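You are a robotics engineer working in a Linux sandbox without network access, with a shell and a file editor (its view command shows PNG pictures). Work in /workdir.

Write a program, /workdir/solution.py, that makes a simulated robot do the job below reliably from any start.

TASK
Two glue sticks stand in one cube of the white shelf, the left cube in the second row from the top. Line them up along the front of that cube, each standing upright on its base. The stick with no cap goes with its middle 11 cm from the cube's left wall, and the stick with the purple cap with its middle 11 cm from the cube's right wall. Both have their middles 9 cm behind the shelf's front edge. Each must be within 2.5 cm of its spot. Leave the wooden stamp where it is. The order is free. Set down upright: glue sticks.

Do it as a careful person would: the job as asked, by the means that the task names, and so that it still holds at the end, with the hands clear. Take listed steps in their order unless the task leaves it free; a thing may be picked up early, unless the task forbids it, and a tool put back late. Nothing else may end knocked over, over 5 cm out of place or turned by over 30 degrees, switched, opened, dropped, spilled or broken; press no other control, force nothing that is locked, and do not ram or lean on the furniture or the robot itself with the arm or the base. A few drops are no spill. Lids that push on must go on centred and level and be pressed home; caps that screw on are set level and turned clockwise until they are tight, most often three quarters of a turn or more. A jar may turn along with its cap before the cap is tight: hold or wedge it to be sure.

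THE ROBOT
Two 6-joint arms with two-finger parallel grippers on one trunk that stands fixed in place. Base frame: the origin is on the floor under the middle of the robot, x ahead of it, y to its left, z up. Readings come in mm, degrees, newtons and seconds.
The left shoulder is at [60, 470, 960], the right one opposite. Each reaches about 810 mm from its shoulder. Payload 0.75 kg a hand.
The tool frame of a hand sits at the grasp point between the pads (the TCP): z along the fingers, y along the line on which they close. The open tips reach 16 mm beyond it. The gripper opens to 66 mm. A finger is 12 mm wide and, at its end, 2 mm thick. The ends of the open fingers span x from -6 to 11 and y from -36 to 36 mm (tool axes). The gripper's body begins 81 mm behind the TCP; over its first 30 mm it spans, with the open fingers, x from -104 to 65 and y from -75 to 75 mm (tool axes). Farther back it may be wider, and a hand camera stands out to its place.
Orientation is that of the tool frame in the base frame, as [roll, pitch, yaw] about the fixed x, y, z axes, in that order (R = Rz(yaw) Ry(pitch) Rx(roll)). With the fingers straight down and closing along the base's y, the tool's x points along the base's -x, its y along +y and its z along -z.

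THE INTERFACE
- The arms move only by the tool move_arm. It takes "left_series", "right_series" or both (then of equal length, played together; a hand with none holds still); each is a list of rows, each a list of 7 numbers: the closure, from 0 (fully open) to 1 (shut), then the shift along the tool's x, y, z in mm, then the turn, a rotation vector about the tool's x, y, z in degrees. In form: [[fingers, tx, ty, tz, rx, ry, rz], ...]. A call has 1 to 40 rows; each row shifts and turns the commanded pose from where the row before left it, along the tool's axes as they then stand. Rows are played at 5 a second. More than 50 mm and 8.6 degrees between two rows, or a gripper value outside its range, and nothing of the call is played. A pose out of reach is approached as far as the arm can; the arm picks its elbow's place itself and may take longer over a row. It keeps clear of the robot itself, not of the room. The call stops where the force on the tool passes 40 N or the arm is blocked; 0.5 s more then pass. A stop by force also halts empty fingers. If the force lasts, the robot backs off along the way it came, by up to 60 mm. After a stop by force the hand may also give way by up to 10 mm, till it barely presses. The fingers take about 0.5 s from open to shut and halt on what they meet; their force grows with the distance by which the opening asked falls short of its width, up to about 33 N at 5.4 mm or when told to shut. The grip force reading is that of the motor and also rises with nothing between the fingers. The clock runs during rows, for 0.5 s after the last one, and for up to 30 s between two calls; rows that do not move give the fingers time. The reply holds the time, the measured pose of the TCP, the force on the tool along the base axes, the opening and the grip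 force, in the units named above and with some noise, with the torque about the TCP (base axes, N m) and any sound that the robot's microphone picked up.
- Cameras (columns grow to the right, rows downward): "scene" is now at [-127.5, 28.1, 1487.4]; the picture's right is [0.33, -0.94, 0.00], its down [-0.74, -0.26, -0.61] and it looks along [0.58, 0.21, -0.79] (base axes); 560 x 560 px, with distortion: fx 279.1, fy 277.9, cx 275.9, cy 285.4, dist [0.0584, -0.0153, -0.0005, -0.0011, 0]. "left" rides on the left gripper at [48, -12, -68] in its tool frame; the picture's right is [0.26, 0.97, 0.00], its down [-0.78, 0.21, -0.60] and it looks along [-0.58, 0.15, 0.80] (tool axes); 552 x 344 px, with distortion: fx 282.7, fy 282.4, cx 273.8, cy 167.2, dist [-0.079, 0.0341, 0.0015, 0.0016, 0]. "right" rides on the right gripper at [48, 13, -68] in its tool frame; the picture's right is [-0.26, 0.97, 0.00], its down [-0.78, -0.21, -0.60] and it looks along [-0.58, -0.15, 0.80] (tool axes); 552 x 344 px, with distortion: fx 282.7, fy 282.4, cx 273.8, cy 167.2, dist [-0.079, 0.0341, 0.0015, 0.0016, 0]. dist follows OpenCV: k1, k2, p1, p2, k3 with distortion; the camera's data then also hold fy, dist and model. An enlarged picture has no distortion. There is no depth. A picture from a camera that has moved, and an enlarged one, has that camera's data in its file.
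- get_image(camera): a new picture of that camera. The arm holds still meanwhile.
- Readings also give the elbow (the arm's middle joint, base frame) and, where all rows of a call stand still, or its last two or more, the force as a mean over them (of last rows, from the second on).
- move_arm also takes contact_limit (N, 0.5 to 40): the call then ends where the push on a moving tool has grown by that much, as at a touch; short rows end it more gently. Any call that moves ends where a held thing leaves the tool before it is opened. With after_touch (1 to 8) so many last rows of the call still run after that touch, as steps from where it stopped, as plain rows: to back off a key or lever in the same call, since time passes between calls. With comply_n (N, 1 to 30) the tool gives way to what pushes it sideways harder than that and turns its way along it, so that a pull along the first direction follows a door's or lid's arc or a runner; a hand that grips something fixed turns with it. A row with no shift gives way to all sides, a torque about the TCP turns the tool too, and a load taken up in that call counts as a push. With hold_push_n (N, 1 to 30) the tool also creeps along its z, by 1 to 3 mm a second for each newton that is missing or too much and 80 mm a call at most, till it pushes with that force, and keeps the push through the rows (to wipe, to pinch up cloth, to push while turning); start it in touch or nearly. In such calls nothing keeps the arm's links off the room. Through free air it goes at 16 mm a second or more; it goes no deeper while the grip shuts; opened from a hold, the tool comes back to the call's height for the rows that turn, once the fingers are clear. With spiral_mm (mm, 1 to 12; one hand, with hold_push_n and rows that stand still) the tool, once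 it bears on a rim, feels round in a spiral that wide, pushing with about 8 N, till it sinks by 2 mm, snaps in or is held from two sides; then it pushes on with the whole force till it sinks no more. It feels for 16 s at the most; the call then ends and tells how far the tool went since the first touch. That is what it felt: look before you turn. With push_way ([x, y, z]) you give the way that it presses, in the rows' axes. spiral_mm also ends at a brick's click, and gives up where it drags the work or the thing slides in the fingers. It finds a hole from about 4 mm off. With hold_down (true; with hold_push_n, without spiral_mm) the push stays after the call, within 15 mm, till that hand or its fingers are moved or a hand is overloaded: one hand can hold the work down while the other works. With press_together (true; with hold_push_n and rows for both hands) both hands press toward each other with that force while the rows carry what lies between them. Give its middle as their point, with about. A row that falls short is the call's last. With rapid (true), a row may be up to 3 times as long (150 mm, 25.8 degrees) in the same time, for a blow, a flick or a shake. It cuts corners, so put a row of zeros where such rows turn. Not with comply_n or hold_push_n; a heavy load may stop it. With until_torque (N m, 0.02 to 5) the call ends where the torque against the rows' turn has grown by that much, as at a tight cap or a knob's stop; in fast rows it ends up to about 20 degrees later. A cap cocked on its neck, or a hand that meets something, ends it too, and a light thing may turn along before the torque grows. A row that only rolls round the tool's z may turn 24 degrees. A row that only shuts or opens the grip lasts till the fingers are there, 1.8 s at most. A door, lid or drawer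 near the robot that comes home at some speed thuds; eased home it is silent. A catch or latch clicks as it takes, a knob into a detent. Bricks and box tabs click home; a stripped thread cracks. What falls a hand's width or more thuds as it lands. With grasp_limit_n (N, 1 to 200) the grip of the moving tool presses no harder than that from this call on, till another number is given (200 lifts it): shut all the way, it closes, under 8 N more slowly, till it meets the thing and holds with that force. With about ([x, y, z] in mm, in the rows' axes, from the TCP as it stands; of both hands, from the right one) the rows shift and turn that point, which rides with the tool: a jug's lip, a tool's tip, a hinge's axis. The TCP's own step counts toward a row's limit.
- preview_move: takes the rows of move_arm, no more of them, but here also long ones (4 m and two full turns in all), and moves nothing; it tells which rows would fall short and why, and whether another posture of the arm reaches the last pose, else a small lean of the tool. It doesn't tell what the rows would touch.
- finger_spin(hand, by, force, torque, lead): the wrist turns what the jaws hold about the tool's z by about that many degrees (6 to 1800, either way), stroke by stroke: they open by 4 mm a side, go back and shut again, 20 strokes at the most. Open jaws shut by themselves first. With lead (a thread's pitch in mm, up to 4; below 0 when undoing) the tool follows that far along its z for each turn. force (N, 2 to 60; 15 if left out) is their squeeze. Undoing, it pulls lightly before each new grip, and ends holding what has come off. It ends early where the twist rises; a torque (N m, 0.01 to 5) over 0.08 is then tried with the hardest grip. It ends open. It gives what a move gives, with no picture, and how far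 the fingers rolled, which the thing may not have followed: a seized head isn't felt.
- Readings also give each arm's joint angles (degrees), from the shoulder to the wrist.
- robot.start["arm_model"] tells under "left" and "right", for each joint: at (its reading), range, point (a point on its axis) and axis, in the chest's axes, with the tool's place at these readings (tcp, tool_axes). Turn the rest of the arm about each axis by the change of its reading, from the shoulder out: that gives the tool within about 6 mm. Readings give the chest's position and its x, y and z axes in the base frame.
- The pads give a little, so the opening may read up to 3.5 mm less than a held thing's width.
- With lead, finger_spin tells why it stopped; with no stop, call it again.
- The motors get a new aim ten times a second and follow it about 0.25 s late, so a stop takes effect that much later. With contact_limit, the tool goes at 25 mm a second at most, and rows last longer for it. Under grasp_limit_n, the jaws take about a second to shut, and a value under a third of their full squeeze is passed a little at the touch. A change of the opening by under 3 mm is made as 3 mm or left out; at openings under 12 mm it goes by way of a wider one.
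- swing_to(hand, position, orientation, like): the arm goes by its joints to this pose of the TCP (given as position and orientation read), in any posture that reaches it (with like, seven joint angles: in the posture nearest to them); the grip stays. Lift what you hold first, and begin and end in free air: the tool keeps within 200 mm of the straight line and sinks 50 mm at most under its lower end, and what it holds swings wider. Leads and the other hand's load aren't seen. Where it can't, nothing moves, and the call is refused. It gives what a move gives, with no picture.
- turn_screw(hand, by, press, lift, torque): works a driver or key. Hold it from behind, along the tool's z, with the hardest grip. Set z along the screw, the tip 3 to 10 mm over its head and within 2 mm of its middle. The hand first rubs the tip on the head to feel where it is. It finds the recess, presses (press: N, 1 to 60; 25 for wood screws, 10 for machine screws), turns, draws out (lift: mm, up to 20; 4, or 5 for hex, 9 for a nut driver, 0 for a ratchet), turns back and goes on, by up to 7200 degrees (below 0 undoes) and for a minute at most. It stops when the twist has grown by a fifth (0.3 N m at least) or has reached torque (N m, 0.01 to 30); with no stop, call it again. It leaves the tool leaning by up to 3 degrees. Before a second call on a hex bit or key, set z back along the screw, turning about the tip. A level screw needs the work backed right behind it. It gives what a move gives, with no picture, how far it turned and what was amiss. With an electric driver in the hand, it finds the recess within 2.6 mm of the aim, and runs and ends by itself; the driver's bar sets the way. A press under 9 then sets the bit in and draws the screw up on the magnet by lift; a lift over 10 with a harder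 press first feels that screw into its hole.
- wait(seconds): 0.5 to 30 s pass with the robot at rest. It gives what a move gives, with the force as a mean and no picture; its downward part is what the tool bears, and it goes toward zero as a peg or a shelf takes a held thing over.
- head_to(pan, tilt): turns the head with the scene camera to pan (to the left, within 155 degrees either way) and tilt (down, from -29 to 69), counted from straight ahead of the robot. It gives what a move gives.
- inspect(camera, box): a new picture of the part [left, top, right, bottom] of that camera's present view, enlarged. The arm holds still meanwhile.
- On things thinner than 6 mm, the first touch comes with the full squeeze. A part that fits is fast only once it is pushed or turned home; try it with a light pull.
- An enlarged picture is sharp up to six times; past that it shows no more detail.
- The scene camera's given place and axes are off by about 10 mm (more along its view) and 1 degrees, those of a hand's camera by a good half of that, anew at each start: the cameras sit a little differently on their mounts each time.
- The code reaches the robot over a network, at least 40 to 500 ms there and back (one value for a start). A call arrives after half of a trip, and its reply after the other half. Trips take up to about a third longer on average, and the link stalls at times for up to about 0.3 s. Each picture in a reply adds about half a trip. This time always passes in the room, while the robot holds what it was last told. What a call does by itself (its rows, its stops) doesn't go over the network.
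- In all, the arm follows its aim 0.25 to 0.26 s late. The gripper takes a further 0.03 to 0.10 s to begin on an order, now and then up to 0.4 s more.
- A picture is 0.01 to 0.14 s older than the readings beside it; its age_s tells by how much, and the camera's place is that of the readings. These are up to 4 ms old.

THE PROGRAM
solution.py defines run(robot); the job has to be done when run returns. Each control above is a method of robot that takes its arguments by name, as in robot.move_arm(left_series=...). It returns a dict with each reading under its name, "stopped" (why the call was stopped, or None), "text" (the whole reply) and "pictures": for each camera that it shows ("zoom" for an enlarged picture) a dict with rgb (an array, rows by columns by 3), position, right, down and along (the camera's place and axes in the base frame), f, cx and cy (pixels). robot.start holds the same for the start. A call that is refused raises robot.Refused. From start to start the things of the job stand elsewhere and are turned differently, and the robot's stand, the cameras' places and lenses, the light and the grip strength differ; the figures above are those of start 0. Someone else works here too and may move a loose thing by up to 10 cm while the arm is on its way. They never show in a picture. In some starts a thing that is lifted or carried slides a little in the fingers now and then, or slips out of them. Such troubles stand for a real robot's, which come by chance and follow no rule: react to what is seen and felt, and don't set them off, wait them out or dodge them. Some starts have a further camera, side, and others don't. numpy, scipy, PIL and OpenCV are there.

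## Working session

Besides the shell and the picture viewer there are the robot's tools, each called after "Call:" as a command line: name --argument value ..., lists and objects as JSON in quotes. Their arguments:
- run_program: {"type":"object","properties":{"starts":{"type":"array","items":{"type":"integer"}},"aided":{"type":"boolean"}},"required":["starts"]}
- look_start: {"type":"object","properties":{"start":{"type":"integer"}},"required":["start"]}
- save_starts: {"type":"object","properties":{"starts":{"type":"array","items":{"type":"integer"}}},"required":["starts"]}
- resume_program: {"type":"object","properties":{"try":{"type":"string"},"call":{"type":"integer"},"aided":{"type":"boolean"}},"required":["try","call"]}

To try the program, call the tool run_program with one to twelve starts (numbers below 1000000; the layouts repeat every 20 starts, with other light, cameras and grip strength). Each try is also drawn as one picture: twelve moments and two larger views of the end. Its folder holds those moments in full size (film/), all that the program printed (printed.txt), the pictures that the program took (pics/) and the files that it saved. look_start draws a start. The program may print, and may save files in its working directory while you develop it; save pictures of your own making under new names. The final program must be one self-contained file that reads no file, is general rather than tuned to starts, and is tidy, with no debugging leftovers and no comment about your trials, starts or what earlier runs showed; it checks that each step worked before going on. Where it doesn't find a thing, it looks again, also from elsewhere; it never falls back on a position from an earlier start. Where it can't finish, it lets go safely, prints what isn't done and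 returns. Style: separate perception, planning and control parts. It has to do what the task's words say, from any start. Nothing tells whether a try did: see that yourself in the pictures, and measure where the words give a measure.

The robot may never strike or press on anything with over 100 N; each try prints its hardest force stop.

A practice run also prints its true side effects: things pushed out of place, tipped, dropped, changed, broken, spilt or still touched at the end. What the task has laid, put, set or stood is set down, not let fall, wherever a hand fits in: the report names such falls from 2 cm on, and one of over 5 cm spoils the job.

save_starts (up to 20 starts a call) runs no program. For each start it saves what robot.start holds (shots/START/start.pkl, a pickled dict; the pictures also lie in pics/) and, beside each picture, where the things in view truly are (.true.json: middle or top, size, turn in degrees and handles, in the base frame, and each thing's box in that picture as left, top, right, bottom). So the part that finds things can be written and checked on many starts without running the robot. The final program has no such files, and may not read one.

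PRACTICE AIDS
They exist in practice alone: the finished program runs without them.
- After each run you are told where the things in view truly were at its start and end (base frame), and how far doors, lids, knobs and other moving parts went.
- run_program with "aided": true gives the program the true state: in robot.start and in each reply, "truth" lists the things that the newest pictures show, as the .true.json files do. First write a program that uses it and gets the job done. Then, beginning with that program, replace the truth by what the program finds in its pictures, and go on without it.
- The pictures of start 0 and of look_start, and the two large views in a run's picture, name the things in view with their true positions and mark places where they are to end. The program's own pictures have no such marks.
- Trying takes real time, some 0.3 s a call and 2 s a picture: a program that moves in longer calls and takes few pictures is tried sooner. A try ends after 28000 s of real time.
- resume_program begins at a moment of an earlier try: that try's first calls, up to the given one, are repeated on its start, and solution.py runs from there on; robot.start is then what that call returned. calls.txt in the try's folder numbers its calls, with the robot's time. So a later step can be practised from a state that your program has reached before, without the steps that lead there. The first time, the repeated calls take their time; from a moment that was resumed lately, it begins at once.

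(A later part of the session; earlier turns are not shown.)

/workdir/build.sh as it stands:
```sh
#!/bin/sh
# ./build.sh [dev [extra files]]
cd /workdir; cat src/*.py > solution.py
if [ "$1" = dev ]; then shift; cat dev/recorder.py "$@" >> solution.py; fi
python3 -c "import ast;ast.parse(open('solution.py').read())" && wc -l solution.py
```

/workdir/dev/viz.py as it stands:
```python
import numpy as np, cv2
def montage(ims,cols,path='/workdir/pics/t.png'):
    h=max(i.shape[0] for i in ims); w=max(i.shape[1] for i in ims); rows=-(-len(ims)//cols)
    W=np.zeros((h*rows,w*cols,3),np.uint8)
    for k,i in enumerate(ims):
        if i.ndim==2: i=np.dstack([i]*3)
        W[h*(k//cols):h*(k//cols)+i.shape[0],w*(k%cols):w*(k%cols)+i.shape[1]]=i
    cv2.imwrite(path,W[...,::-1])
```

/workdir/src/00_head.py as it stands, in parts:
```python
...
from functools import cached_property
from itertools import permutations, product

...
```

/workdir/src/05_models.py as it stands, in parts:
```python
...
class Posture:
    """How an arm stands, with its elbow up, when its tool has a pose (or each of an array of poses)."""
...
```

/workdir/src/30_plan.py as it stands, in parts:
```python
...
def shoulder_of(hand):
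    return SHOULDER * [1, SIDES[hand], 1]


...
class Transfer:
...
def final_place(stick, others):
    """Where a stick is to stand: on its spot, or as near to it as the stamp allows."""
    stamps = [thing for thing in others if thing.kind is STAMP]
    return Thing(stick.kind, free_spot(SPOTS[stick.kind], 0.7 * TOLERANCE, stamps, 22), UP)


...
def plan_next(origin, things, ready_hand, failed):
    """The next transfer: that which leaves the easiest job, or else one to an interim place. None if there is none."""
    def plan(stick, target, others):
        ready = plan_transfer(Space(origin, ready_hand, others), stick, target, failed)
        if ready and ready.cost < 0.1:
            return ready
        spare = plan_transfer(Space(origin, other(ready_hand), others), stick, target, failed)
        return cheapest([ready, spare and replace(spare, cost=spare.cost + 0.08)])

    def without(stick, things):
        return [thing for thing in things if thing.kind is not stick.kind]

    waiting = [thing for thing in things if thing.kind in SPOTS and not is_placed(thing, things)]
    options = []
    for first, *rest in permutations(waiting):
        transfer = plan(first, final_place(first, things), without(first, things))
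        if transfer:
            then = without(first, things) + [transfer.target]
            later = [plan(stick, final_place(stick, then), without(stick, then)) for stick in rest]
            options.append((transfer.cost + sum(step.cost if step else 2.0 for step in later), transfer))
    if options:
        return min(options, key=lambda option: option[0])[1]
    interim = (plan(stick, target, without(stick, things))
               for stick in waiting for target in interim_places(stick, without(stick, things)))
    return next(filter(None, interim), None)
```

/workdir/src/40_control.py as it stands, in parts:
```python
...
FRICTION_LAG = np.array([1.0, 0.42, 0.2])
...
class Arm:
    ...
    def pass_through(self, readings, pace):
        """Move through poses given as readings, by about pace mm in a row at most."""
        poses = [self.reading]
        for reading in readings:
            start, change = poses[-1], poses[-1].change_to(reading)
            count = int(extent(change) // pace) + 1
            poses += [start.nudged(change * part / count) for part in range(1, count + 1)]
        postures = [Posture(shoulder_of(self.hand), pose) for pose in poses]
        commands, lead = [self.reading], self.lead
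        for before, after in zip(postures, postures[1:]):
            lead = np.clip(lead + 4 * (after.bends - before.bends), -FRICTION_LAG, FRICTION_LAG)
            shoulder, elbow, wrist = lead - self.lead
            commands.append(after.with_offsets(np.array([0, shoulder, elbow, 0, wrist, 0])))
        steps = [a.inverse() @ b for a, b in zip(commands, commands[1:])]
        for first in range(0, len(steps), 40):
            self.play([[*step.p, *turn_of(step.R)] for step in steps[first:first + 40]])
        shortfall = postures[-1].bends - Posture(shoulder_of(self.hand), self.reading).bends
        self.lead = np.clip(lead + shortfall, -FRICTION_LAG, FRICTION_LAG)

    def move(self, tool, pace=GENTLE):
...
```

```bash
cd /workdir && cat src/20_things.py; cat dev/recorder.py dev/summ.py; cat dev/common.py
```

```text
# ======================================================================================================================
# Perception: the sticks and the stamp
# ======================================================================================================================

def colour_mix(kind):
    """Light and shade tint white between warm and cold: this mix plays that down, as far as a kind allows."""
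    return np.array([[1.0, 0.35], [0.6, -0.6]]) * [1.0, 1.5 if kind is STAMP else 0.3]


def appearance(thing, eye, rays, blur):
    """How much of each ray a thing covers, and in what colour it shows there. The blur is in mm."""
    kind, offset = thing.kind, eye - thing.base
    level, slopes = offset @ thing.axis, rays @ thing.axis
    across, flat = offset - level * thing.axis, np.maximum(1 - slopes ** 2, 1e-6)
    nearest = -(rays @ across) / flat
    miss = np.sqrt(np.maximum(across @ across - nearest ** 2 * flat, 0))
    half = np.sqrt(np.maximum(kind.radius ** 2 - miss ** 2, 0) / flat)
    enters, leaves = level + (nearest - half) * slopes, level + (nearest + half) * slopes
    cover = (expit((kind.radius - miss) / blur) * expit(np.maximum(enters, leaves) / blur)
             * expit((kind.height - np.minimum(enters, leaves)) / blur))
    colour = np.zeros((len(rays), 2))
    for low, high, at_low, at_high, tint in kind.bands:
        share = np.interp(enters, (low, high), (at_low, at_high))
        if low > 0:
            share *= expit((enters - low) / blur)
        if high < kind.height:
            share *= expit((high - enters) / blur)
        colour += np.outer(cover * share, tint)
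    return cover, colour


class Patch:
    """The part of a view around a place, to compare things with."""

    def __init__(self, view, kind, middle, radius, samples):
        self.eye, self.mix = view.pose.p, colour_mix(kind)
        local = view.pose.inverse().place(middle)
        scale = view.f * length(local) / max(local[2], 30.0) ** 2
        step = max(1, round(2 * radius * scale / samples))
        span = np.arange(-radius * scale, radius * scale, step)
        pixels = np.rint(view.pixels(local) + grid(span, span))
        self.shown, self.rays = view.shows(pixels), view.rays(pixels)
        self.colour = interpolate(cv2.GaussianBlur(view.colour, (0, 0), 0.4 * step), pixels) @ self.mix
        self.blur = np.hypot(0.85, 0.25 * step) / scale

    def trim(self, thing, margin):
        """Keep only the rays that pass near a thing."""
        hull = Kind("", thing.kind.radius + margin, thing.kind.height + 2 * margin, ())
        near = appearance(Thing(hull, thing.base - margin * thing.axis, thing.axis), self.eye, self.rays, 1.0)[0] > 0.5
        self.shown, self.rays, self.colour = self.shown[near], self.rays[near], self.colour[near]
        return self

    def compare(self, thing):
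        """How like the thing the patch is (up to 1), the part of its colours that is in sight, and the misfits."""
        model = appearance(thing, self.eye, self.rays, self.blur)[1] @ self.mix
        in_sight = (model[self.shown] ** 2).sum() / ((model ** 2).sum() + 1e-9)
        model, seen = (part - part.sum(0) / max(len(part), 1) for part in (model[self.shown], self.colour[self.shown]))
        gain = np.clip((model * seen).sum() / ((model ** 2).sum() + 1e-9), 0.45, 2.0)
        misfits = (seen - gain * model).ravel()
        return 1 - (misfits @ misfits + 1e-9) / ((seen ** 2).sum() + 1e-9), in_sight, misfits


@dataclass
class Sighting:
    thing: Thing
    likeness: float
    in_sight: float

    @property
    def sure(self):
        return self.likeness > 0.58 and self.in_sight > (0.2 if self.thing.kind is STAMP else 0.5)


def fit_thing(view, guess, degrees, mm):
    """The pose in which a thing best explains a view, given the doubts about a guess along each axis."""
    doubts = np.sqrt(np.diag(covariance(degrees, mm)))
    free = np.diag(doubts)[doubts > 0]
    centred = guess.moved(Pose(-guess.middle, np.eye(3)))

    def posed(x):
        return centred.moved(Pose(guess.middle, np.eye(3)).nudged(x @ free))

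    x = np.zeros(len(free))
    for margin, samples in ((20, 30), (8, 90)):
        patch = Patch(view, guess.kind, posed(x).middle, 45 + margin, samples).trim(posed(x), margin)
        x = least_squares(lambda x: np.append(patch.compare(posed(x))[2] / 0.4, x), x, max_nfev=15).x
    return Sighting(posed(x), *patch.compare(posed(x))[:2])


def blob_rays(view, kind):
    """The rays through the middles of the picture's blobs of a kind's own colour, the largest first."""
    colour, mix = np.array(kind.bands[0][-1]), colour_mix(kind)
    strength = view.colour @ (mix @ (colour @ mix)) / length(colour @ mix) ** 2
    mask = cv2.GaussianBlur(strength, (0, 0), 0.7) > (0.7 if kind is STAMP else 0.35)
    _, labels, stats, middles = cv2.connectedComponentsWithStats((mask & ~view.hidden).astype(np.uint8))
    for blob in 1 + np.argsort(-stats[1:, cv2.CC_STAT_AREA])[:30]:
        if stats[blob, cv2.CC_STAT_AREA] >= 5 and angle(view.colour[labels == blob].mean(0), colour) < 23:
            yield view.rays(middles[blob])


def on_floor(point):
    return -15 < point[0] < CUBE_DEPTH + 5 and abs(point[1]) < CUBE_WIDTH / 2 + 8


def resting_guesses(kind, eye, ray):
    """The ways in which a thing may stand, or a stick lie, on the floor with one of its plain bands on a ray."""
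    lying = [] if kind is STAMP else list(turn_about(UP, np.arange(0, 360, 10)) @ AHEAD)
    for (low, high, *covers, _), axis in product(kind.bands, [UP] + lying):
        offset = axis * (low + high) / 2 - 0.8 * kind.radius * unit(ray - (ray @ axis) * axis)
        level = offset[2] + (0 if axis is UP else kind.radius)
        thing = Thing(kind, eye + ray * (level - eye[2]) / min(ray[2], -1e-3) - offset, axis)
        if min(covers) > 0 and on_floor(thing.middle):
            yield thing


def find_thing(view, kind):
    """The best sure sighting of a thing on the cube's floor, or None."""
    sightings = []
    for ray in blob_rays(view, kind):
        guesses = list(resting_guesses(kind, view.pose.p, ray))
        if guesses and len(sightings) < 4:
            patch = Patch(view, kind, np.mean([guess.middle for guess in guesses], 0), 90, 40)
            guess = max(guesses, key=lambda thing: patch.compare(thing)[0])
            sightings.append(fit_thing(view, guess, (0, 0, 0 if guess.upright else 10), (10, 10, 0)))
    return max((sighting for sighting in sightings if sighting.sure and on_floor(sighting.thing.middle)),
               key=lambda sighting: sighting.likeness, default=None)


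def find_things(view):
    """All things that a view surely shows, by their kinds."""
    found = {}
    for kind in KINDS:
        sighting = find_thing(view, kind)
        if sighting:
            found[kind] = sighting.thing
            view.hide_thing(sighting.thing)
    return found


def refind(view, thing):
    """A thing's pose as it shows from close by, starting from where it is believed to be."""
    return fit_thing(view, thing, (0, 0, 0 if thing.upright else 5), (8, 8, 4))


def first_moved(view, things):
    """A thing that a view shows to be no longer where it was, or None."""
    for thing in sorted(things, key=lambda thing: length(thing.middle - view.pose.p)):
        here = refind(view, thing)
        if here.likeness < 0.3 and (here.in_sight > 0.7 or find_thing(view, thing.kind)):
            return thing
        if here.sure and length(here.thing.middle - thing.middle) > 25:
            return thing
        view.hide_thing(here.thing if here.sure else thing)
    return None


def find_in_hand(view, held):
    """How a stick sits between the pads now, given how it sat before. The view's pose is in the tool's frame."""
    sightings = [fit_thing(view, held.moved(Pose(-slide * held.axis, np.eye(3))), (0, 15, 0), (8, 1.5, 8))
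                 for slide in (0, 10, 20)]
    sighting = max(sightings, key=lambda sighting: sighting.likeness + 0.2 * sighting.in_sight)
    if angle(sighting.thing.axis, held.axis) < 4:
        sighting = fit_thing(view, replace(sighting.thing, axis=held.axis), 0, (8, 1.5, 8))
    return sighting.thing if sighting.likeness > 0.5 else held




# ---- development recorder (not part of the final program) ----
import pickle as _pickle, time as _time, traceback as _tb
np.set_printoptions(precision=1, suppress=True, linewidth=200)
_LOG = []
def _log(*a): _LOG.append(' '.join(str(x) for x in a))
def _ang(R):
    z = R[:, 2]; return 'h%.0f p%.0f' % (np.degrees(np.arctan2(z[1], z[0])), np.degrees(np.arcsin(-z[2])))
def _fmt(x):
    if isinstance(x, Thing): return f"{ {OPEN_STICK:'open',CAPPED_STICK:'capped',STAMP:'stamp'}[x.kind]}{x.base}" + ('' if x.axis[2] > .99999 else f"ax{np.round(x.axis*100)}")
    if isinstance(x, Sighting): return f"{_fmt(x.thing)} L{x.likeness:.2f} v{x.in_sight:.1f}"
    if isinstance(x, Pose): return f"{x.p}{_ang(x.R)}" if x.p.ndim == 1 else f"path mid {_fmt(x[50])}"
    if isinstance(x, Transfer): return f"{x.space.hand} {_fmt(x.stick)}->{_fmt(x.target)} cost {x.cost:.2f} open {x.opening} pick {_fmt(x.pick)} held {_fmt(x.held)}"
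    if isinstance(x, dict): return ' '.join(map(_fmt, x.values()))
    if isinstance(x, float): return '%.1f' % x
    if isinstance(x, tuple): return ' '.join(map(_fmt, x))
    return str(x)
def _trace(owner, name, extra=None):
    f = owner[name] if isinstance(owner, dict) else getattr(owner, name)
    def g(*a, **k):
        t = _time.process_time()
        try: r = f(*a, **k)
        except Exception as e:
            _log(f'#{len(_Rec.calls)}', name, 'RAISED', repr(e)); raise
        _log(f'#{len(_Rec.calls)}', name, '' if r is None else _fmt(r), extra(*a) if extra else '', '(%.1fs)' % (_time.process_time() - t))
        return r
    if isinstance(owner, dict): owner[name] = g
    else: setattr(owner, name, g)
for _n in ('find_cube', 'find_things', 'plan_next', 'plan_place', 'find_in_hand', 'refind', 'plan_hover'): _trace(globals(), _n)
_trace(globals(), 'route')
_trace(HandEye, 'learn', lambda s, *a: f"{s.state} m{s.mount.p - s.nominal_mount.p}")
_trace(Arm, 'settle', lambda s, t, w: f"err {t.change_to(s.tool)}")
for _n in ('aim', 'check_hold', 'lower', 'take', 'approach', 'carry', 'survey', 'rest'):
    if hasattr(Job, _n): _trace(Job, _n, lambda s, *a: f"tool {_fmt(s.arm.tool)} gap {s.gap() if s.held else 0:.1f} w{s.arm.width}")
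_trace(Arm, 'pass_through', lambda s, r, p: f"err {r[-1].change_to(s.reading)}")
class _Rec:
    calls = []
    def __init__(s, robot): s.robot = robot; s.start = robot.start; s.Refused = robot.Refused
    def __getattr__(s, name):
        def g(**k):
            r = getattr(s.robot, name)(**k); s.calls.append((name, k, r)); return r
        return g
_run = run
def run(robot):
    try: _run(_Rec(robot))
    except Exception: print(_tb.format_exc()[-700:])
    print('calls', len(_Rec.calls), 'cpu %.0f' % _time.process_time())
    open('log.txt', 'w').write('\n'.join(_LOG) + '\n')
    _pickle.dump(dict(start=robot.start, calls=_Rec.calls), open('rec.pkl', 'wb'))
import sys,re,glob,pickle,numpy as np
for d in sorted(sum((glob.glob('/workdir/runs/'+a+'*') for a in sys.argv[1:]),[])):
    out=[]; worst=0; last=None
    for l in open(d+'/log.txt'):
        l=re.sub(r'\s+',' ',re.sub(r'\(\d+\.\ds\)','',l)).strip(); w=l.split(' ')
        nums=lambda s:[float(x) for x in re.findall(r'-?\d+\.?\d*',s)]
        if 'RAISED' in l:
            if l.split('RAISED')[1]!=last: out.append('\n   !! '+l[:150])
            last=l.split('RAISED')[1]; continue
        last=None
        if w[1]=='find_cube': out.append('cube %.0f %.0f s%.0f'%tuple(np.array(nums(l))[[1,2,4]]))
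        if w[1]=='learn': out.append('L%.0f'%float(w[2]))
        if w[1]=='find_things': out[-1]+=''.join(k[0] for k in('open','capped','stamp') if k in l)+('(LYING)' if 'ax' in l else '')
        if w[1]=='plan_next' and len(w)>2:
            m=re.search(r'(\w)\w+ (\w)\w+\[(.*?)\].*->\w+\[(.*?)\].*cost (\S+) open (\S+) pick \[(.*?)\](\S+ \S+) held \w+\[(.*?)\]ax\[(.*?)\]',l)
            pick=np.array(nums(m[7])); held=np.array(nums(m[9])); ax=np.array(nums(m[10]))/100
            out.append('\n  %s %s %s(%.0f,%.0f)>(%.0f,%.0f) c%s o%s %s'%(w[0],m[1],m[2],*nums(m[3])[:2],*nums(m[4])[:2],m[5],m[6],m[8]))
        if w[1]=='aim': out.append('aim%s'%np.round(np.array(nums(re.search(r'\] \[(.*?)\]h',l)[1]))-pick).astype(int))
        if w[1]=='find_in_hand':
            n=nums(l); a=np.array(n[4:7])/100; e=np.array(n[1:4])+37*a-held-37*ax; f=np.cross([0,1,0],ax)
            out.append('ih(%.0f %.1f %.0f t%.0f)'%(-e@f,e[1],e@ax,np.degrees(np.arcsin(np.clip(np.cross(ax,a)[1],-1,1)))))
        if w[1]=='take': out.append(w[-1])
        if w[1]=='check_hold': out[-1]+='g%.0f'%float(w[-2])
        if w[1]=='plan_hover' and len(w)==2: out.append('nohover')
        if w[1]=='pass_through' and int(w[0][1:])>8:
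            e=np.linalg.norm(nums(l)[4:7])
            if e>9: out.append('e%.0f'%e)
    print(d.split('/')[-1],' '.join(out))
import sys,pickle,glob,time,json; sys.path.insert(0,'/workdir/dev')
from viz import *
from layouts import L
import numpy as np
np.set_printoptions(precision=1,suppress=True,linewidth=200)
for f in sorted(glob.glob('/workdir/src/*.py')): exec(compile(open(f).read(),f,'exec'))
def datasets():
    for f in sorted(glob.glob('/workdir/runs/00[45]*/out.pkl')):
        d=pickle.load(open(f,'rb')); d['n']=int(f.split('start')[1].split('/')[0]); d['Y']=L[d['n']%20][1]; yield d
def dots(im,uv,col=(255,0,0),r=1):
    for u in np.reshape(uv,(-1,2)):
        if abs(u).max()<3000: cv2.circle(im,(int(round(u[0]*16)),int(round(u[1]*16))),r*16,col,-1,cv2.LINE_AA,4)
def rgb_of(v): return np.clip(np.exp(v.log_rgb)-12,0,255).astype(np.uint8)
K={'open':OPEN_STICK,'capped':CAPPED_STICK,'stamp':STAMP}
def posed_views():
    for d in datasets():
        eye=None; origin=np.array([d['X'],d['Y'],743.])
        for name,h,r,p in d['out']:
            if name=='farzoom' or r[h+'_width']<65: continue
            v=View(p); rd=tool_reading(r,h)
            if eye is None: eye=HandEye(SHOULDER*[1,SIDES[h],1],origin+[5,-6,0],rd.inverse()@v.pose)
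            eye.learn(v,rd)
            yield d['n'],name,v,{k:Thing(K[k],(np.array(d['truth'][k])-origin)*[1,1,0],UP) for k in K}
def breakdown(space,tools,opening,held=None):
    if tools.p.ndim==1: tools=tools[None]
    local = np.concatenate([GRIPPER_BODY, *(wireframe(finger, 14) for finger in fingers(opening)),*([held.hull] if held else [])])
    P = Posture(shoulder_of(space.hand) - space.origin, tools)
    joints = [tools.p - 135 * tools.R[..., 2], P.wrist, P.elbow, P.shoulder]
    links = np.concatenate([np.linspace(a, b, count, axis=-2) for a, b, count in zip(joints, joints[1:], (3, 12, 10))], -2)
    names=['wall','floor','table']+[t.kind.name[-8:] for t in space.things]+['idle']; out=[]
    for nm,d,e in zip(names,space.distances(tools.place(local)),space.distances(links)):
        i=np.unravel_index(d.argmin(),d.shape)
        if d.min()<14: out.append(f'{nm}:{d.min():.0f}@{local[i[1]].round().astype(int)}')
        if e.min()<52: out.append(f'{nm}:link{e.min(0).argmin()} {e.min()-38:.0f}')
    i=P.slack().argmin()
    return ' '.join(out)+' slack %.0f bend %.0f q4 %.0f q6 %.0f up %.0f'%(P.slack()[i],angle(P.forearm,tools.R[...,2])[i],angle(P.side,P.hinge)[i],angle(P.hinge,tools.R[...,1])[i],angle(UP,P.elbow-P.shoulder)[i])
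def replay(run):
    """yields (call number, hand, view with pose, eye, reading, width, is_shelf_view) for each hand picture of a recorded run"""
    f=glob.glob('/workdir/runs/'+run+'*/rec.pkl')[0]; d=pickle.load(open(f,'rb')); s=d['start']; n=int(f.split('start')[1].split('/')[0])
    origin=np.array([*L[n%20][:2],743.]); noms={h:tool_reading(s,h).inverse()@View(s['pictures'][h]).pose for h in SIDES}
    eyes={h:HandEye(shoulder_of(h),origin,noms[h]) for h in SIDES}; last=s; k=0
    for i,(name,kw,r) in enumerate(d['calls']):
        if name=='move_arm': last=r
        if name!='get_image': continue
        k+=1
        if k<=2: continue
        h=kw['camera']; v=View(r['pictures'][h]); rd=v.pose@noms[h].inverse(); w=last[h+'_width']; e=eyes[h]
        shelf=w>64 and rd.p[2]>860
        if shelf: e.learn(v,rd)
        else:
            v.pose=e.camera(rd)
            if w>24: v.hide_fingers(e.mount,w)
        yield i+1,h,v,e,rd,w,shelf
def truth(n):
    X,Y,*ps=L[n%20]; return {k:Thing(k,np.array([p[0]-X,p[1]-Y,0.]),UP) for k,p in zip(K.values(),ps)}
```

```bash
cd /workdir; head -c 9000 runs/011_start47/log.txt
```

```text
#1 pass_through  err [ 1.6 -0.2 -0.   1.8  1.2 -8.2] (0.0s)
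#2 pass_through  err [-0.3 -0.3  0.   1.7  0.4 -2.3] (0.0s)
#3 pass_through  err [-0.2 -0.   0.4 -2.7 -0.6 -0.3] (0.0s)
#4 pass_through  err [-1.  -0.4 -0.3 -2.1 -1.  -1.5] (0.0s)
#5 pass_through  err [ 0.2 -0.5 -0.2 -0.3  0.5 -0.7] (0.0s)
#6 pass_through  err [ 0.1 -0.4  0.3 -0.2  0.7 -0.3] (0.0s)
#8 find_cube [346.6 -77.4 743. ] 219.2  (7.0s)
#9 pass_through  err [ 0.4 -0.2 -0.1  0.1  2.  -1.4] (0.0s)
#10 pass_through  err [ 0.   0.1 -0.1 -0.1 -0.9 -1.8] (0.0s)
#10 settle  err [0. 0. 0. 0. 0. 0.] (0.0s)
#10 route path mid [-178.  -131.1  231. ]h25 p59  (0.0s)
#11 pass_through  err [ 2.6 -0.1  0.4 -2.7 -0.3 13.2] (0.0s)
#12 pass_through  err [ -2.    0.6  -0.4   1.   -3.  -11.3] (0.0s)
#13 learn 62.6 [ 0.4 -0.1 -0.2 -1.8 -0.5 -1.9  0.  -0.1 -0.1 -0.1 -7.   2.6  0.5] m[-1.9 -4.1  5.8] (0.2s)
#13 find_things capped[ 160.7 -100.5    0. ] open[120.6 137.    0. ] stamp[258.    0.2   0. ]  (0.2s)
#13 route path mid [-141.6   -7.2  213.8]h5 p62  (0.0s)
#14 pass_through  err [ -1.6   0.4   0.4  -0.    0.4 -12.8] (0.0s)
#15 pass_through  err [ -2.    0.1   0.3  -1.9   1.7 -12.6] (0.0s)
#16 learn 64.4 [ 0.3 -0.  -0.2 -2.  -0.9 -2.1 -0.1  0.  -0.1 -0.1 -7.5 -1.2 -0.4] m[-1.9 -4.1  6.1] (0.1s)
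#16 find_things capped[ 158.4 -101.6    0. ] open[120.5 135.1   0. ] stamp[256.   -1.6   0. ]  (0.2s)
#16 survey  tool [-129.8   49.6  203.3]h-11 p62 gap 0.0 w66.0 (0.9s)
#16 plan_next right capped[ 158.4 -101.6    0. ]->capped[ 90.  -58.8   0. ] cost 0.03 open 50 pick [ 158.  -101.4   37. ]h-30 p37 held capped[29.3  0.  22.7]ax[-80.   0. -60.]  (3.6s)
#16 plan_hover [ 58.8 -44.1 112. ]h-30 p45  (0.0s)
#16 route path mid [-46.8  24.5  99.9]h3 p51  (0.1s)
#17 pass_through  err [ -1.4   0.6  -1.    0.2   0.4 -10.1] (0.0s)
#18 pass_through  err [ -1.7   0.6   0.6  -1.5  -3.5 -16.6] (0.0s)
#19 pass_through  err [ -2.4   0.7  -0.1  -1.5  -6.3 -14.6] (0.0s)
#20 pass_through  err [ -1.7   0.8  -0.2  -3.   -4.  -18. ] (0.0s)
#21 refind open[120.5 135.1   0. ] L0.00 v0.0  (0.1s)
#21 refind capped[ 159.7 -103.9    0.5] L0.95 v1.0  (0.0s)
#21 refind stamp[271.5  -2.4  -4.8] L0.88 v1.0  (0.0s)
#22 route path mid [ 87.9 -63.4  72.8]h-31 p41  (0.0s)
#23 pass_through  err [ -1.5   1.3   0.1  -3.3  -3.2 -14.9] (0.0s)
#24 pass_through  err [ -1.5   1.2  -0.2  -2.5  -3.7 -16. ] (0.0s)
#24 approach  tool [116.6 -82.5  35.8]h-32 p37 gap 0.0 w49.9 (0.4s)
#25 refind capped[ 157.8 -103.3    2.2] L0.91 v1.0  (0.1s)
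#25 refind open[120.5 135.1   0. ] L0.00 v0.0  (0.1s)
#25 refind stamp[255.    0.8   0.7] L0.86 v0.1  (0.0s)
#25 aim capped[ 157.8 -103.3    2.2] [ 157.4 -103.1   39.2]h-30 p37 tool [117.9 -83.   36. ]h-31 p37 gap 0.0 w49.9 (0.2s)
#26 pass_through  err [ -1.5   1.2  -0.3  -4.   -4.9 -17.9] (0.0s)
#27 pass_through  err [ 0.1 -0.   0.3 -0.8 -0.4  0.5] (0.0s)
#27 settle  err [ 0.1  0.   0.4 -0.8 -0.4  0.5] (0.0s)
#28 pass_through  err [ 0.5 -0.2  0.  -0.2  1.   2.3] (0.0s)
#28 settle  err [ 0.5 -0.1  0.  -0.3  1.   2.3] (0.0s)
#29 pass_through  err [ 0.2  0.   0.1  0.7  1.3 -0.6] (0.0s)
#29 settle  err [ 0.2  0.   0.1  0.7  1.3 -0.6] (0.0s)
#30 pass_through  err [0.1 0.1 0.2 1.4 1.5 0.8] (0.0s)
#31 pass_through  err [-0.1  0.3  0.1 -0.5 -1.  -1.7] (0.0s)
#32 pass_through  err [ 0.1 -0.3  0.1  0.8 -0.3 -0.6] (0.0s)
#32 settle  err [ 0.2 -0.3  0.1  0.8 -0.3 -0.6] (0.0s)
#33 refind capped[ 157.8 -103.4    2.2] L0.90 v1.0  (0.1s)
#33 refind stamp[256.   -1.6   0. ] L0.00 v0.0  (0.0s)
#33 refind open[120.5 135.1   0. ] L0.00 v0.0  (0.1s)
#33 aim capped[ 157.8 -103.4    2.2] [ 157.4 -103.2   39.2]h-30 p37 tool [ 159.6 -103.9   39.2]h-30 p37 gap 0.0 w49.9 (0.2s)
#34 pass_through  err [ 0.1  0.   0.   0.5  0.4 -0.4] (0.0s)
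#34 settle  err [ 0.1  0.   0.   0.5  0.4 -0.4] (0.0s)
#35 take  tool [ 158.3 -101.6   41.2]h-30 p37 gap 4.2 w17.9 (0.5s)
#36 pass_through  err [-0.4  0.2 -0.1 -1.1  0.  -4.4] (0.0s)
#36 settle  err [-0.4  0.2 -0.1 -1.   0.1 -4.5] (0.0s)
#37 find_in_hand capped[31.  -0.2 22.5]ax[-80.   0. -60.]  (0.3s)
#37 check_hold capped[ 157.2 -102.3   14.4] tool [ 157.9 -102.3   52.6]h-31 p37 gap 14.3 w17.9 (0.3s)
#37 plan_place [ 90.7 -58.9  38.3]h-30 p37  (0.0s)
#37 route path mid [ 97.7 -58.4  62.4]h-33 p37  (0.5s)
#38 pass_through  err [-0.  -0.2  0.4  1.3 -1.1  2.5] (0.0s)
#39 pass_through  err [ 0.2 -0.2 -0.2 -0.3  0.5  0.8] (0.0s)
#40 pass_through  err [-0.6  0.3 -0.5 -1.7 -0.7 -3.1] (0.0s)
#41 find_in_hand capped[30.9 -0.2 22.5]ax[-80.   0. -60.]  (0.3s)
#41 check_hold capped[ 89.2 -60.3  17.3]ax[  0.   1. 100.] tool [ 90.  -60.2  55.5]h-31 p37 gap 17.2 w17.9 (0.3s)
#42 pass_through  err [ 0.1 -0.2  0.3 -0.7  1.4  3.1] (0.0s)
#43 pass_through  err [-0.   0.3  0.4 -0.2  1.3 -0.9] (0.0s)
#44 pass_through  err [ 0.   0.  -0.1  0.5  0.9 -1.9] (0.0s)
#45 pass_through  err [ 0.1 -0.2 -0.4  0.1  0.1 -0.2] (0.0s)
#46 pass_through  err [-0.1 -0.4  0.1  0.8  0.2  2. ] (0.0s)
#47 pass_through  err [-0.2 -0.3  0.3  1.   0.5  2.5] (0.0s)
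#48 lower  tool [ 91.5 -58.4  39.5]h-30 p37 gap 1.2 w17.9 (0.0s)
#49 find_in_hand capped[30.9 -0.1 22.6]ax[-80.   0. -60.]  (0.3s)
#49 check_hold capped[ 92.3 -59.    1.5]ax[ -1.   0. 100.] tool [ 92.6 -59.   39.8]h-30 p37 gap 1.5 w17.9 (0.3s)
#49 carry  tool [ 92.6 -59.   39.8]h-30 p37 gap 1.5 w17.9 (1.4s)
#51 pass_through  err [-0.2  0.3 -0.1  1.5 -2.   0.2] (0.0s)
#51 settle  err [-0.2  0.2 -0.1  1.5 -2.   0.2] (0.0s)
#52 pass_through  err [-0.   0.1  0.  -0.3  0.  -1.1] (0.0s)
#52 settle  err [-0.   0.1  0.  -0.3  0.  -1.1] (0.0s)
#53 pass_through  err [ 0.1 -0.1 -0.1 -1.1  0.5  0.1] (0.0s)
#53 settle  err [ 0.1 -0.1 -0.1 -1.1  0.5  0.1] (0.0s)
#53 route path mid [-28.6 -53.4 143.7]h-6 p43  (0.1s)
#54 pass_through  err [ 0.3 -0.7 -0.3  1.4  0.4  5.4] (0.0s)
#55 pass_through  err [ 0.3 -0.4 -0.1 -1.  -1.2  4.8] (0.0s)
#56 pass_through  err [ 0.1 -0.1 -0.3  1.  -2.1  4.9] (0.0s)
#58 learn 65.2 [ 0.2 -0.  -0.2 -2.1 -0.9 -2.2 -0.1  0.1 -0.1 -0.2 -8.  -1.2 -0.3] m[-1.9 -4.1  5.8] (0.2s)
#58 find_things capped[ 93.2 -55.8   0. ] open[120.7 137.2   0. ] stamp[257.9   0.6   0. ]  (0.2s)
#58 survey  tool [-150.3  -71.6  222.6]h21 p62 gap 0.0 w65.8 (0.5s)
#58 plan_next right open[120.7 137.2   0. ]->open[90.  58.8  0. ] cost 0.14 open 36 pick [119.8 136.4  40. ]h40 p31 held open[33.6  0.  21.7]ax[-86.   0. -52.]  (1.0s)
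#58 plan_hover [ 21.1  79.7 112. ]h30 p45  (0.0s)
#58 route path mid [-109.8  -41.5  172.9]h10 p54  (0.1s)
#59 pass_through  err [ 0.4  0.4 -0.2 -0.4  1.4  4.8] (0.0s)
#60 pass_through  err [ 0.4 -0.5  0.1  1.6 -0.1 -2.9] (0.0s)
#61 pass_through  err [-0.5  0.5  0.2 -4.8  1.2 -1.2] (0.0s)
#62 pass_through  err [ 0.2 -0.1  0.2  2.   2.4 -0.7] (0.0s)
#63 refind capped[ 93.2 -55.8   0. ] L0.00 v0.0  (0.0s)
#63 refind open[122.3 134.4   0.9] L0.90 v1.0  (0.0s)
#63 refind stamp[273.1  -6.3  -3.7] L0.91 v1.0  (0.0s)
#64 route path mid [55.  95.6 82.7]h35 p38  (0.0s)
#65 pass_through  err [ 0.3  0.2 -0.3 -0.3  1.3 -1. ] (0.0s)
#66 pass_through  err [-0.1  0.   0.4 -0.6  1.8 -0.7] (0.0s)
#66 approach  tool [ 84.7 109.2  54.3]h40 p31 gap 0.0 w34.8 (0.3s)
#67 refind open[121.  132.9   2.7] L0.90 v1.0  (0.0s)
#67 refind capped[ 93.2 -55.8   0. ] L0.00 v0.0  (0.1s)
#67 refind stamp[257.5  -1.2  -0.1] L0.02 v0.0  (0.0s)
#67 aim open[121.  132.9   2.7] [120.  132.1  42.7]h40 p31 tool [ 85.3 109.2  55.1]h40 p31 gap 0.0 w34.8 (0.2s)
#68 pass_through  err [ 0.3 -0.2 -0.  -0.4  0.9 -0.9] (0.0s)
#68 settle  err [ 0.3 -0.2 -0.  -0.4  0.9 -0.9] (0.0s)
#69 pass_through  err [-0.1  0.1  0.1 -1.1  0.1 -3.2] (0.0s)
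#70 pass_through  err [-0.6  0.3  0.   0.1 -1.6 -4.6] (0.0s)
#71 pass_through  err [-0.2  0.3  0.2  0.2 -0.4 -3.7] (0.0s)
#72 pass_through  err [-0.2  0.2  0.   0.5 -1.  -2.2] (0.0s)
#72 settle  err [-0.3  0.2  0.   0.5 -1.  -2.2] (0.0s)
#73 pass_through  err [ 0.2 -0.1 -0.2 -0.3  2.5  3.2] (0.0s)
#74 pass_through  err [ 0.3 -0.3  0.4 -0.6  2.   2.2] (0.0s)
#74 settle  err [ 0.3 -0.3  0.4 -0.7  1.9  2.2] (0.0s)
#75 pass_through  err [ 0.3 -0.1  0.  -0.   0.2  1.9] (0.0s)
#75 settle  err [ 0.3 -0.1  0.  -0.1  0.1  1.9] (0.0s)
#76 refind open[120.2 132.2   2.7] L0.87 v0.8  (0.1s)
#76 refind capped[ 93.2 -55.8   0. ] L0.00 v0.0  (0.1s)
#76 refind stamp[257.9   0.6   0. ] L0.00 v0.0  (0.0s)
#76 aim open[120.2 132.2   2.7] [119.3 131.4  42.7]h40 p31 tool [120.3 132.3  45.2]h40 p31 gap 0.0 w34.8 (0.2s)
#77 pass_through  err [-0.5  0.2 -0.5  1.3 -1.8 -3.4] (0.0s)
#78 pass_through  err [-0.1  0.1 -0.1 -0.7 -0.  -2.9] (0.0s)
#79 pass_through  err [-0.1 -0.   0.4 -1.8  0.1 -3.8] (0.0s)
#80 pass_through  err [-0.4  0.3 -0.  -0.9 -1.6 -2.6] (0.0s)
#81 pass_through  err [ 0.  -0.1  0.   0.5  0.4  0.5] (0.0s)
#81 settle  err [ 0.  -0.1  0.   0.5  0.4  0.6] (0.0s)
#82 take  tool [121.5 133.2  47. ]h40 p30 gap 6.9 w17.2 (0.4s)
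#83 pass_through  err [-0.5  0.4 -0.  -0.4 -0.7 -3.8] (0.0s)
#83 settle  err [-0.5  0.3 -0.  -0.4 -0.6 -3.7] (0.0s)
#84 find_in_hand open[38.3 -0.4 21.2]ax[-86.   0. -52.]  (0.3s)
#84 check_hold open[120.5 131.7  13.4] tool [121.4 132.9  57.1]h40 p31 gap 13.4 w17.2 (0.3s)
#84 
```

```bash
cd /workdir && python3 - <<'E'
import re
p='src/30_plan.py'; s=open(p).read()
s=s.replace('''    for first, *rest in permutations(waiting):
        transfer = plan(first, final_place(first, things), without(first, things))
        if transfer:
            then = without(first, things) + [transfer.target]
            later = [plan(stick, final_place(stick, then), without(stick, then)) for stick in rest]
''','''    for first in waiting:
        transfer = plan(first, final_place(first, things), without(first, things))
        if transfer:
            then = without(first, things) + [transfer.target]
            later = [plan(stick, final_place(stick, then), without(stick, then)) for stick in without(first, waiting)]
''')
open(p,'w').write(s)
p='src/00_head.py'; s=open(p).read()
s=s.replace('from itertools import permutations, product','from itertools import product')
open(p,'w').write(s)
p='src/40_control.py'; s=open(p).read()
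s=s.replace('''        shortfall = postures[-1].bends - Posture(shoulder_of(self.hand), self.reading).bends
        self.lead = np.clip(lead + shortfall, -FRICTION_LAG, FRICTION_LAG)
''','''        miss = postures[-1].bends - Posture(shoulder_of(self.hand), self.reading).bends
        lead = lead + np.copysign(miss, postures[-1].bends - postures[-2].bends)
        self.lead = np.clip(lead, -FRICTION_LAG, FRICTION_LAG)
''')
open(p,'w').write(s)
E
./build.sh dev
```

```text
1291 solution.py
```

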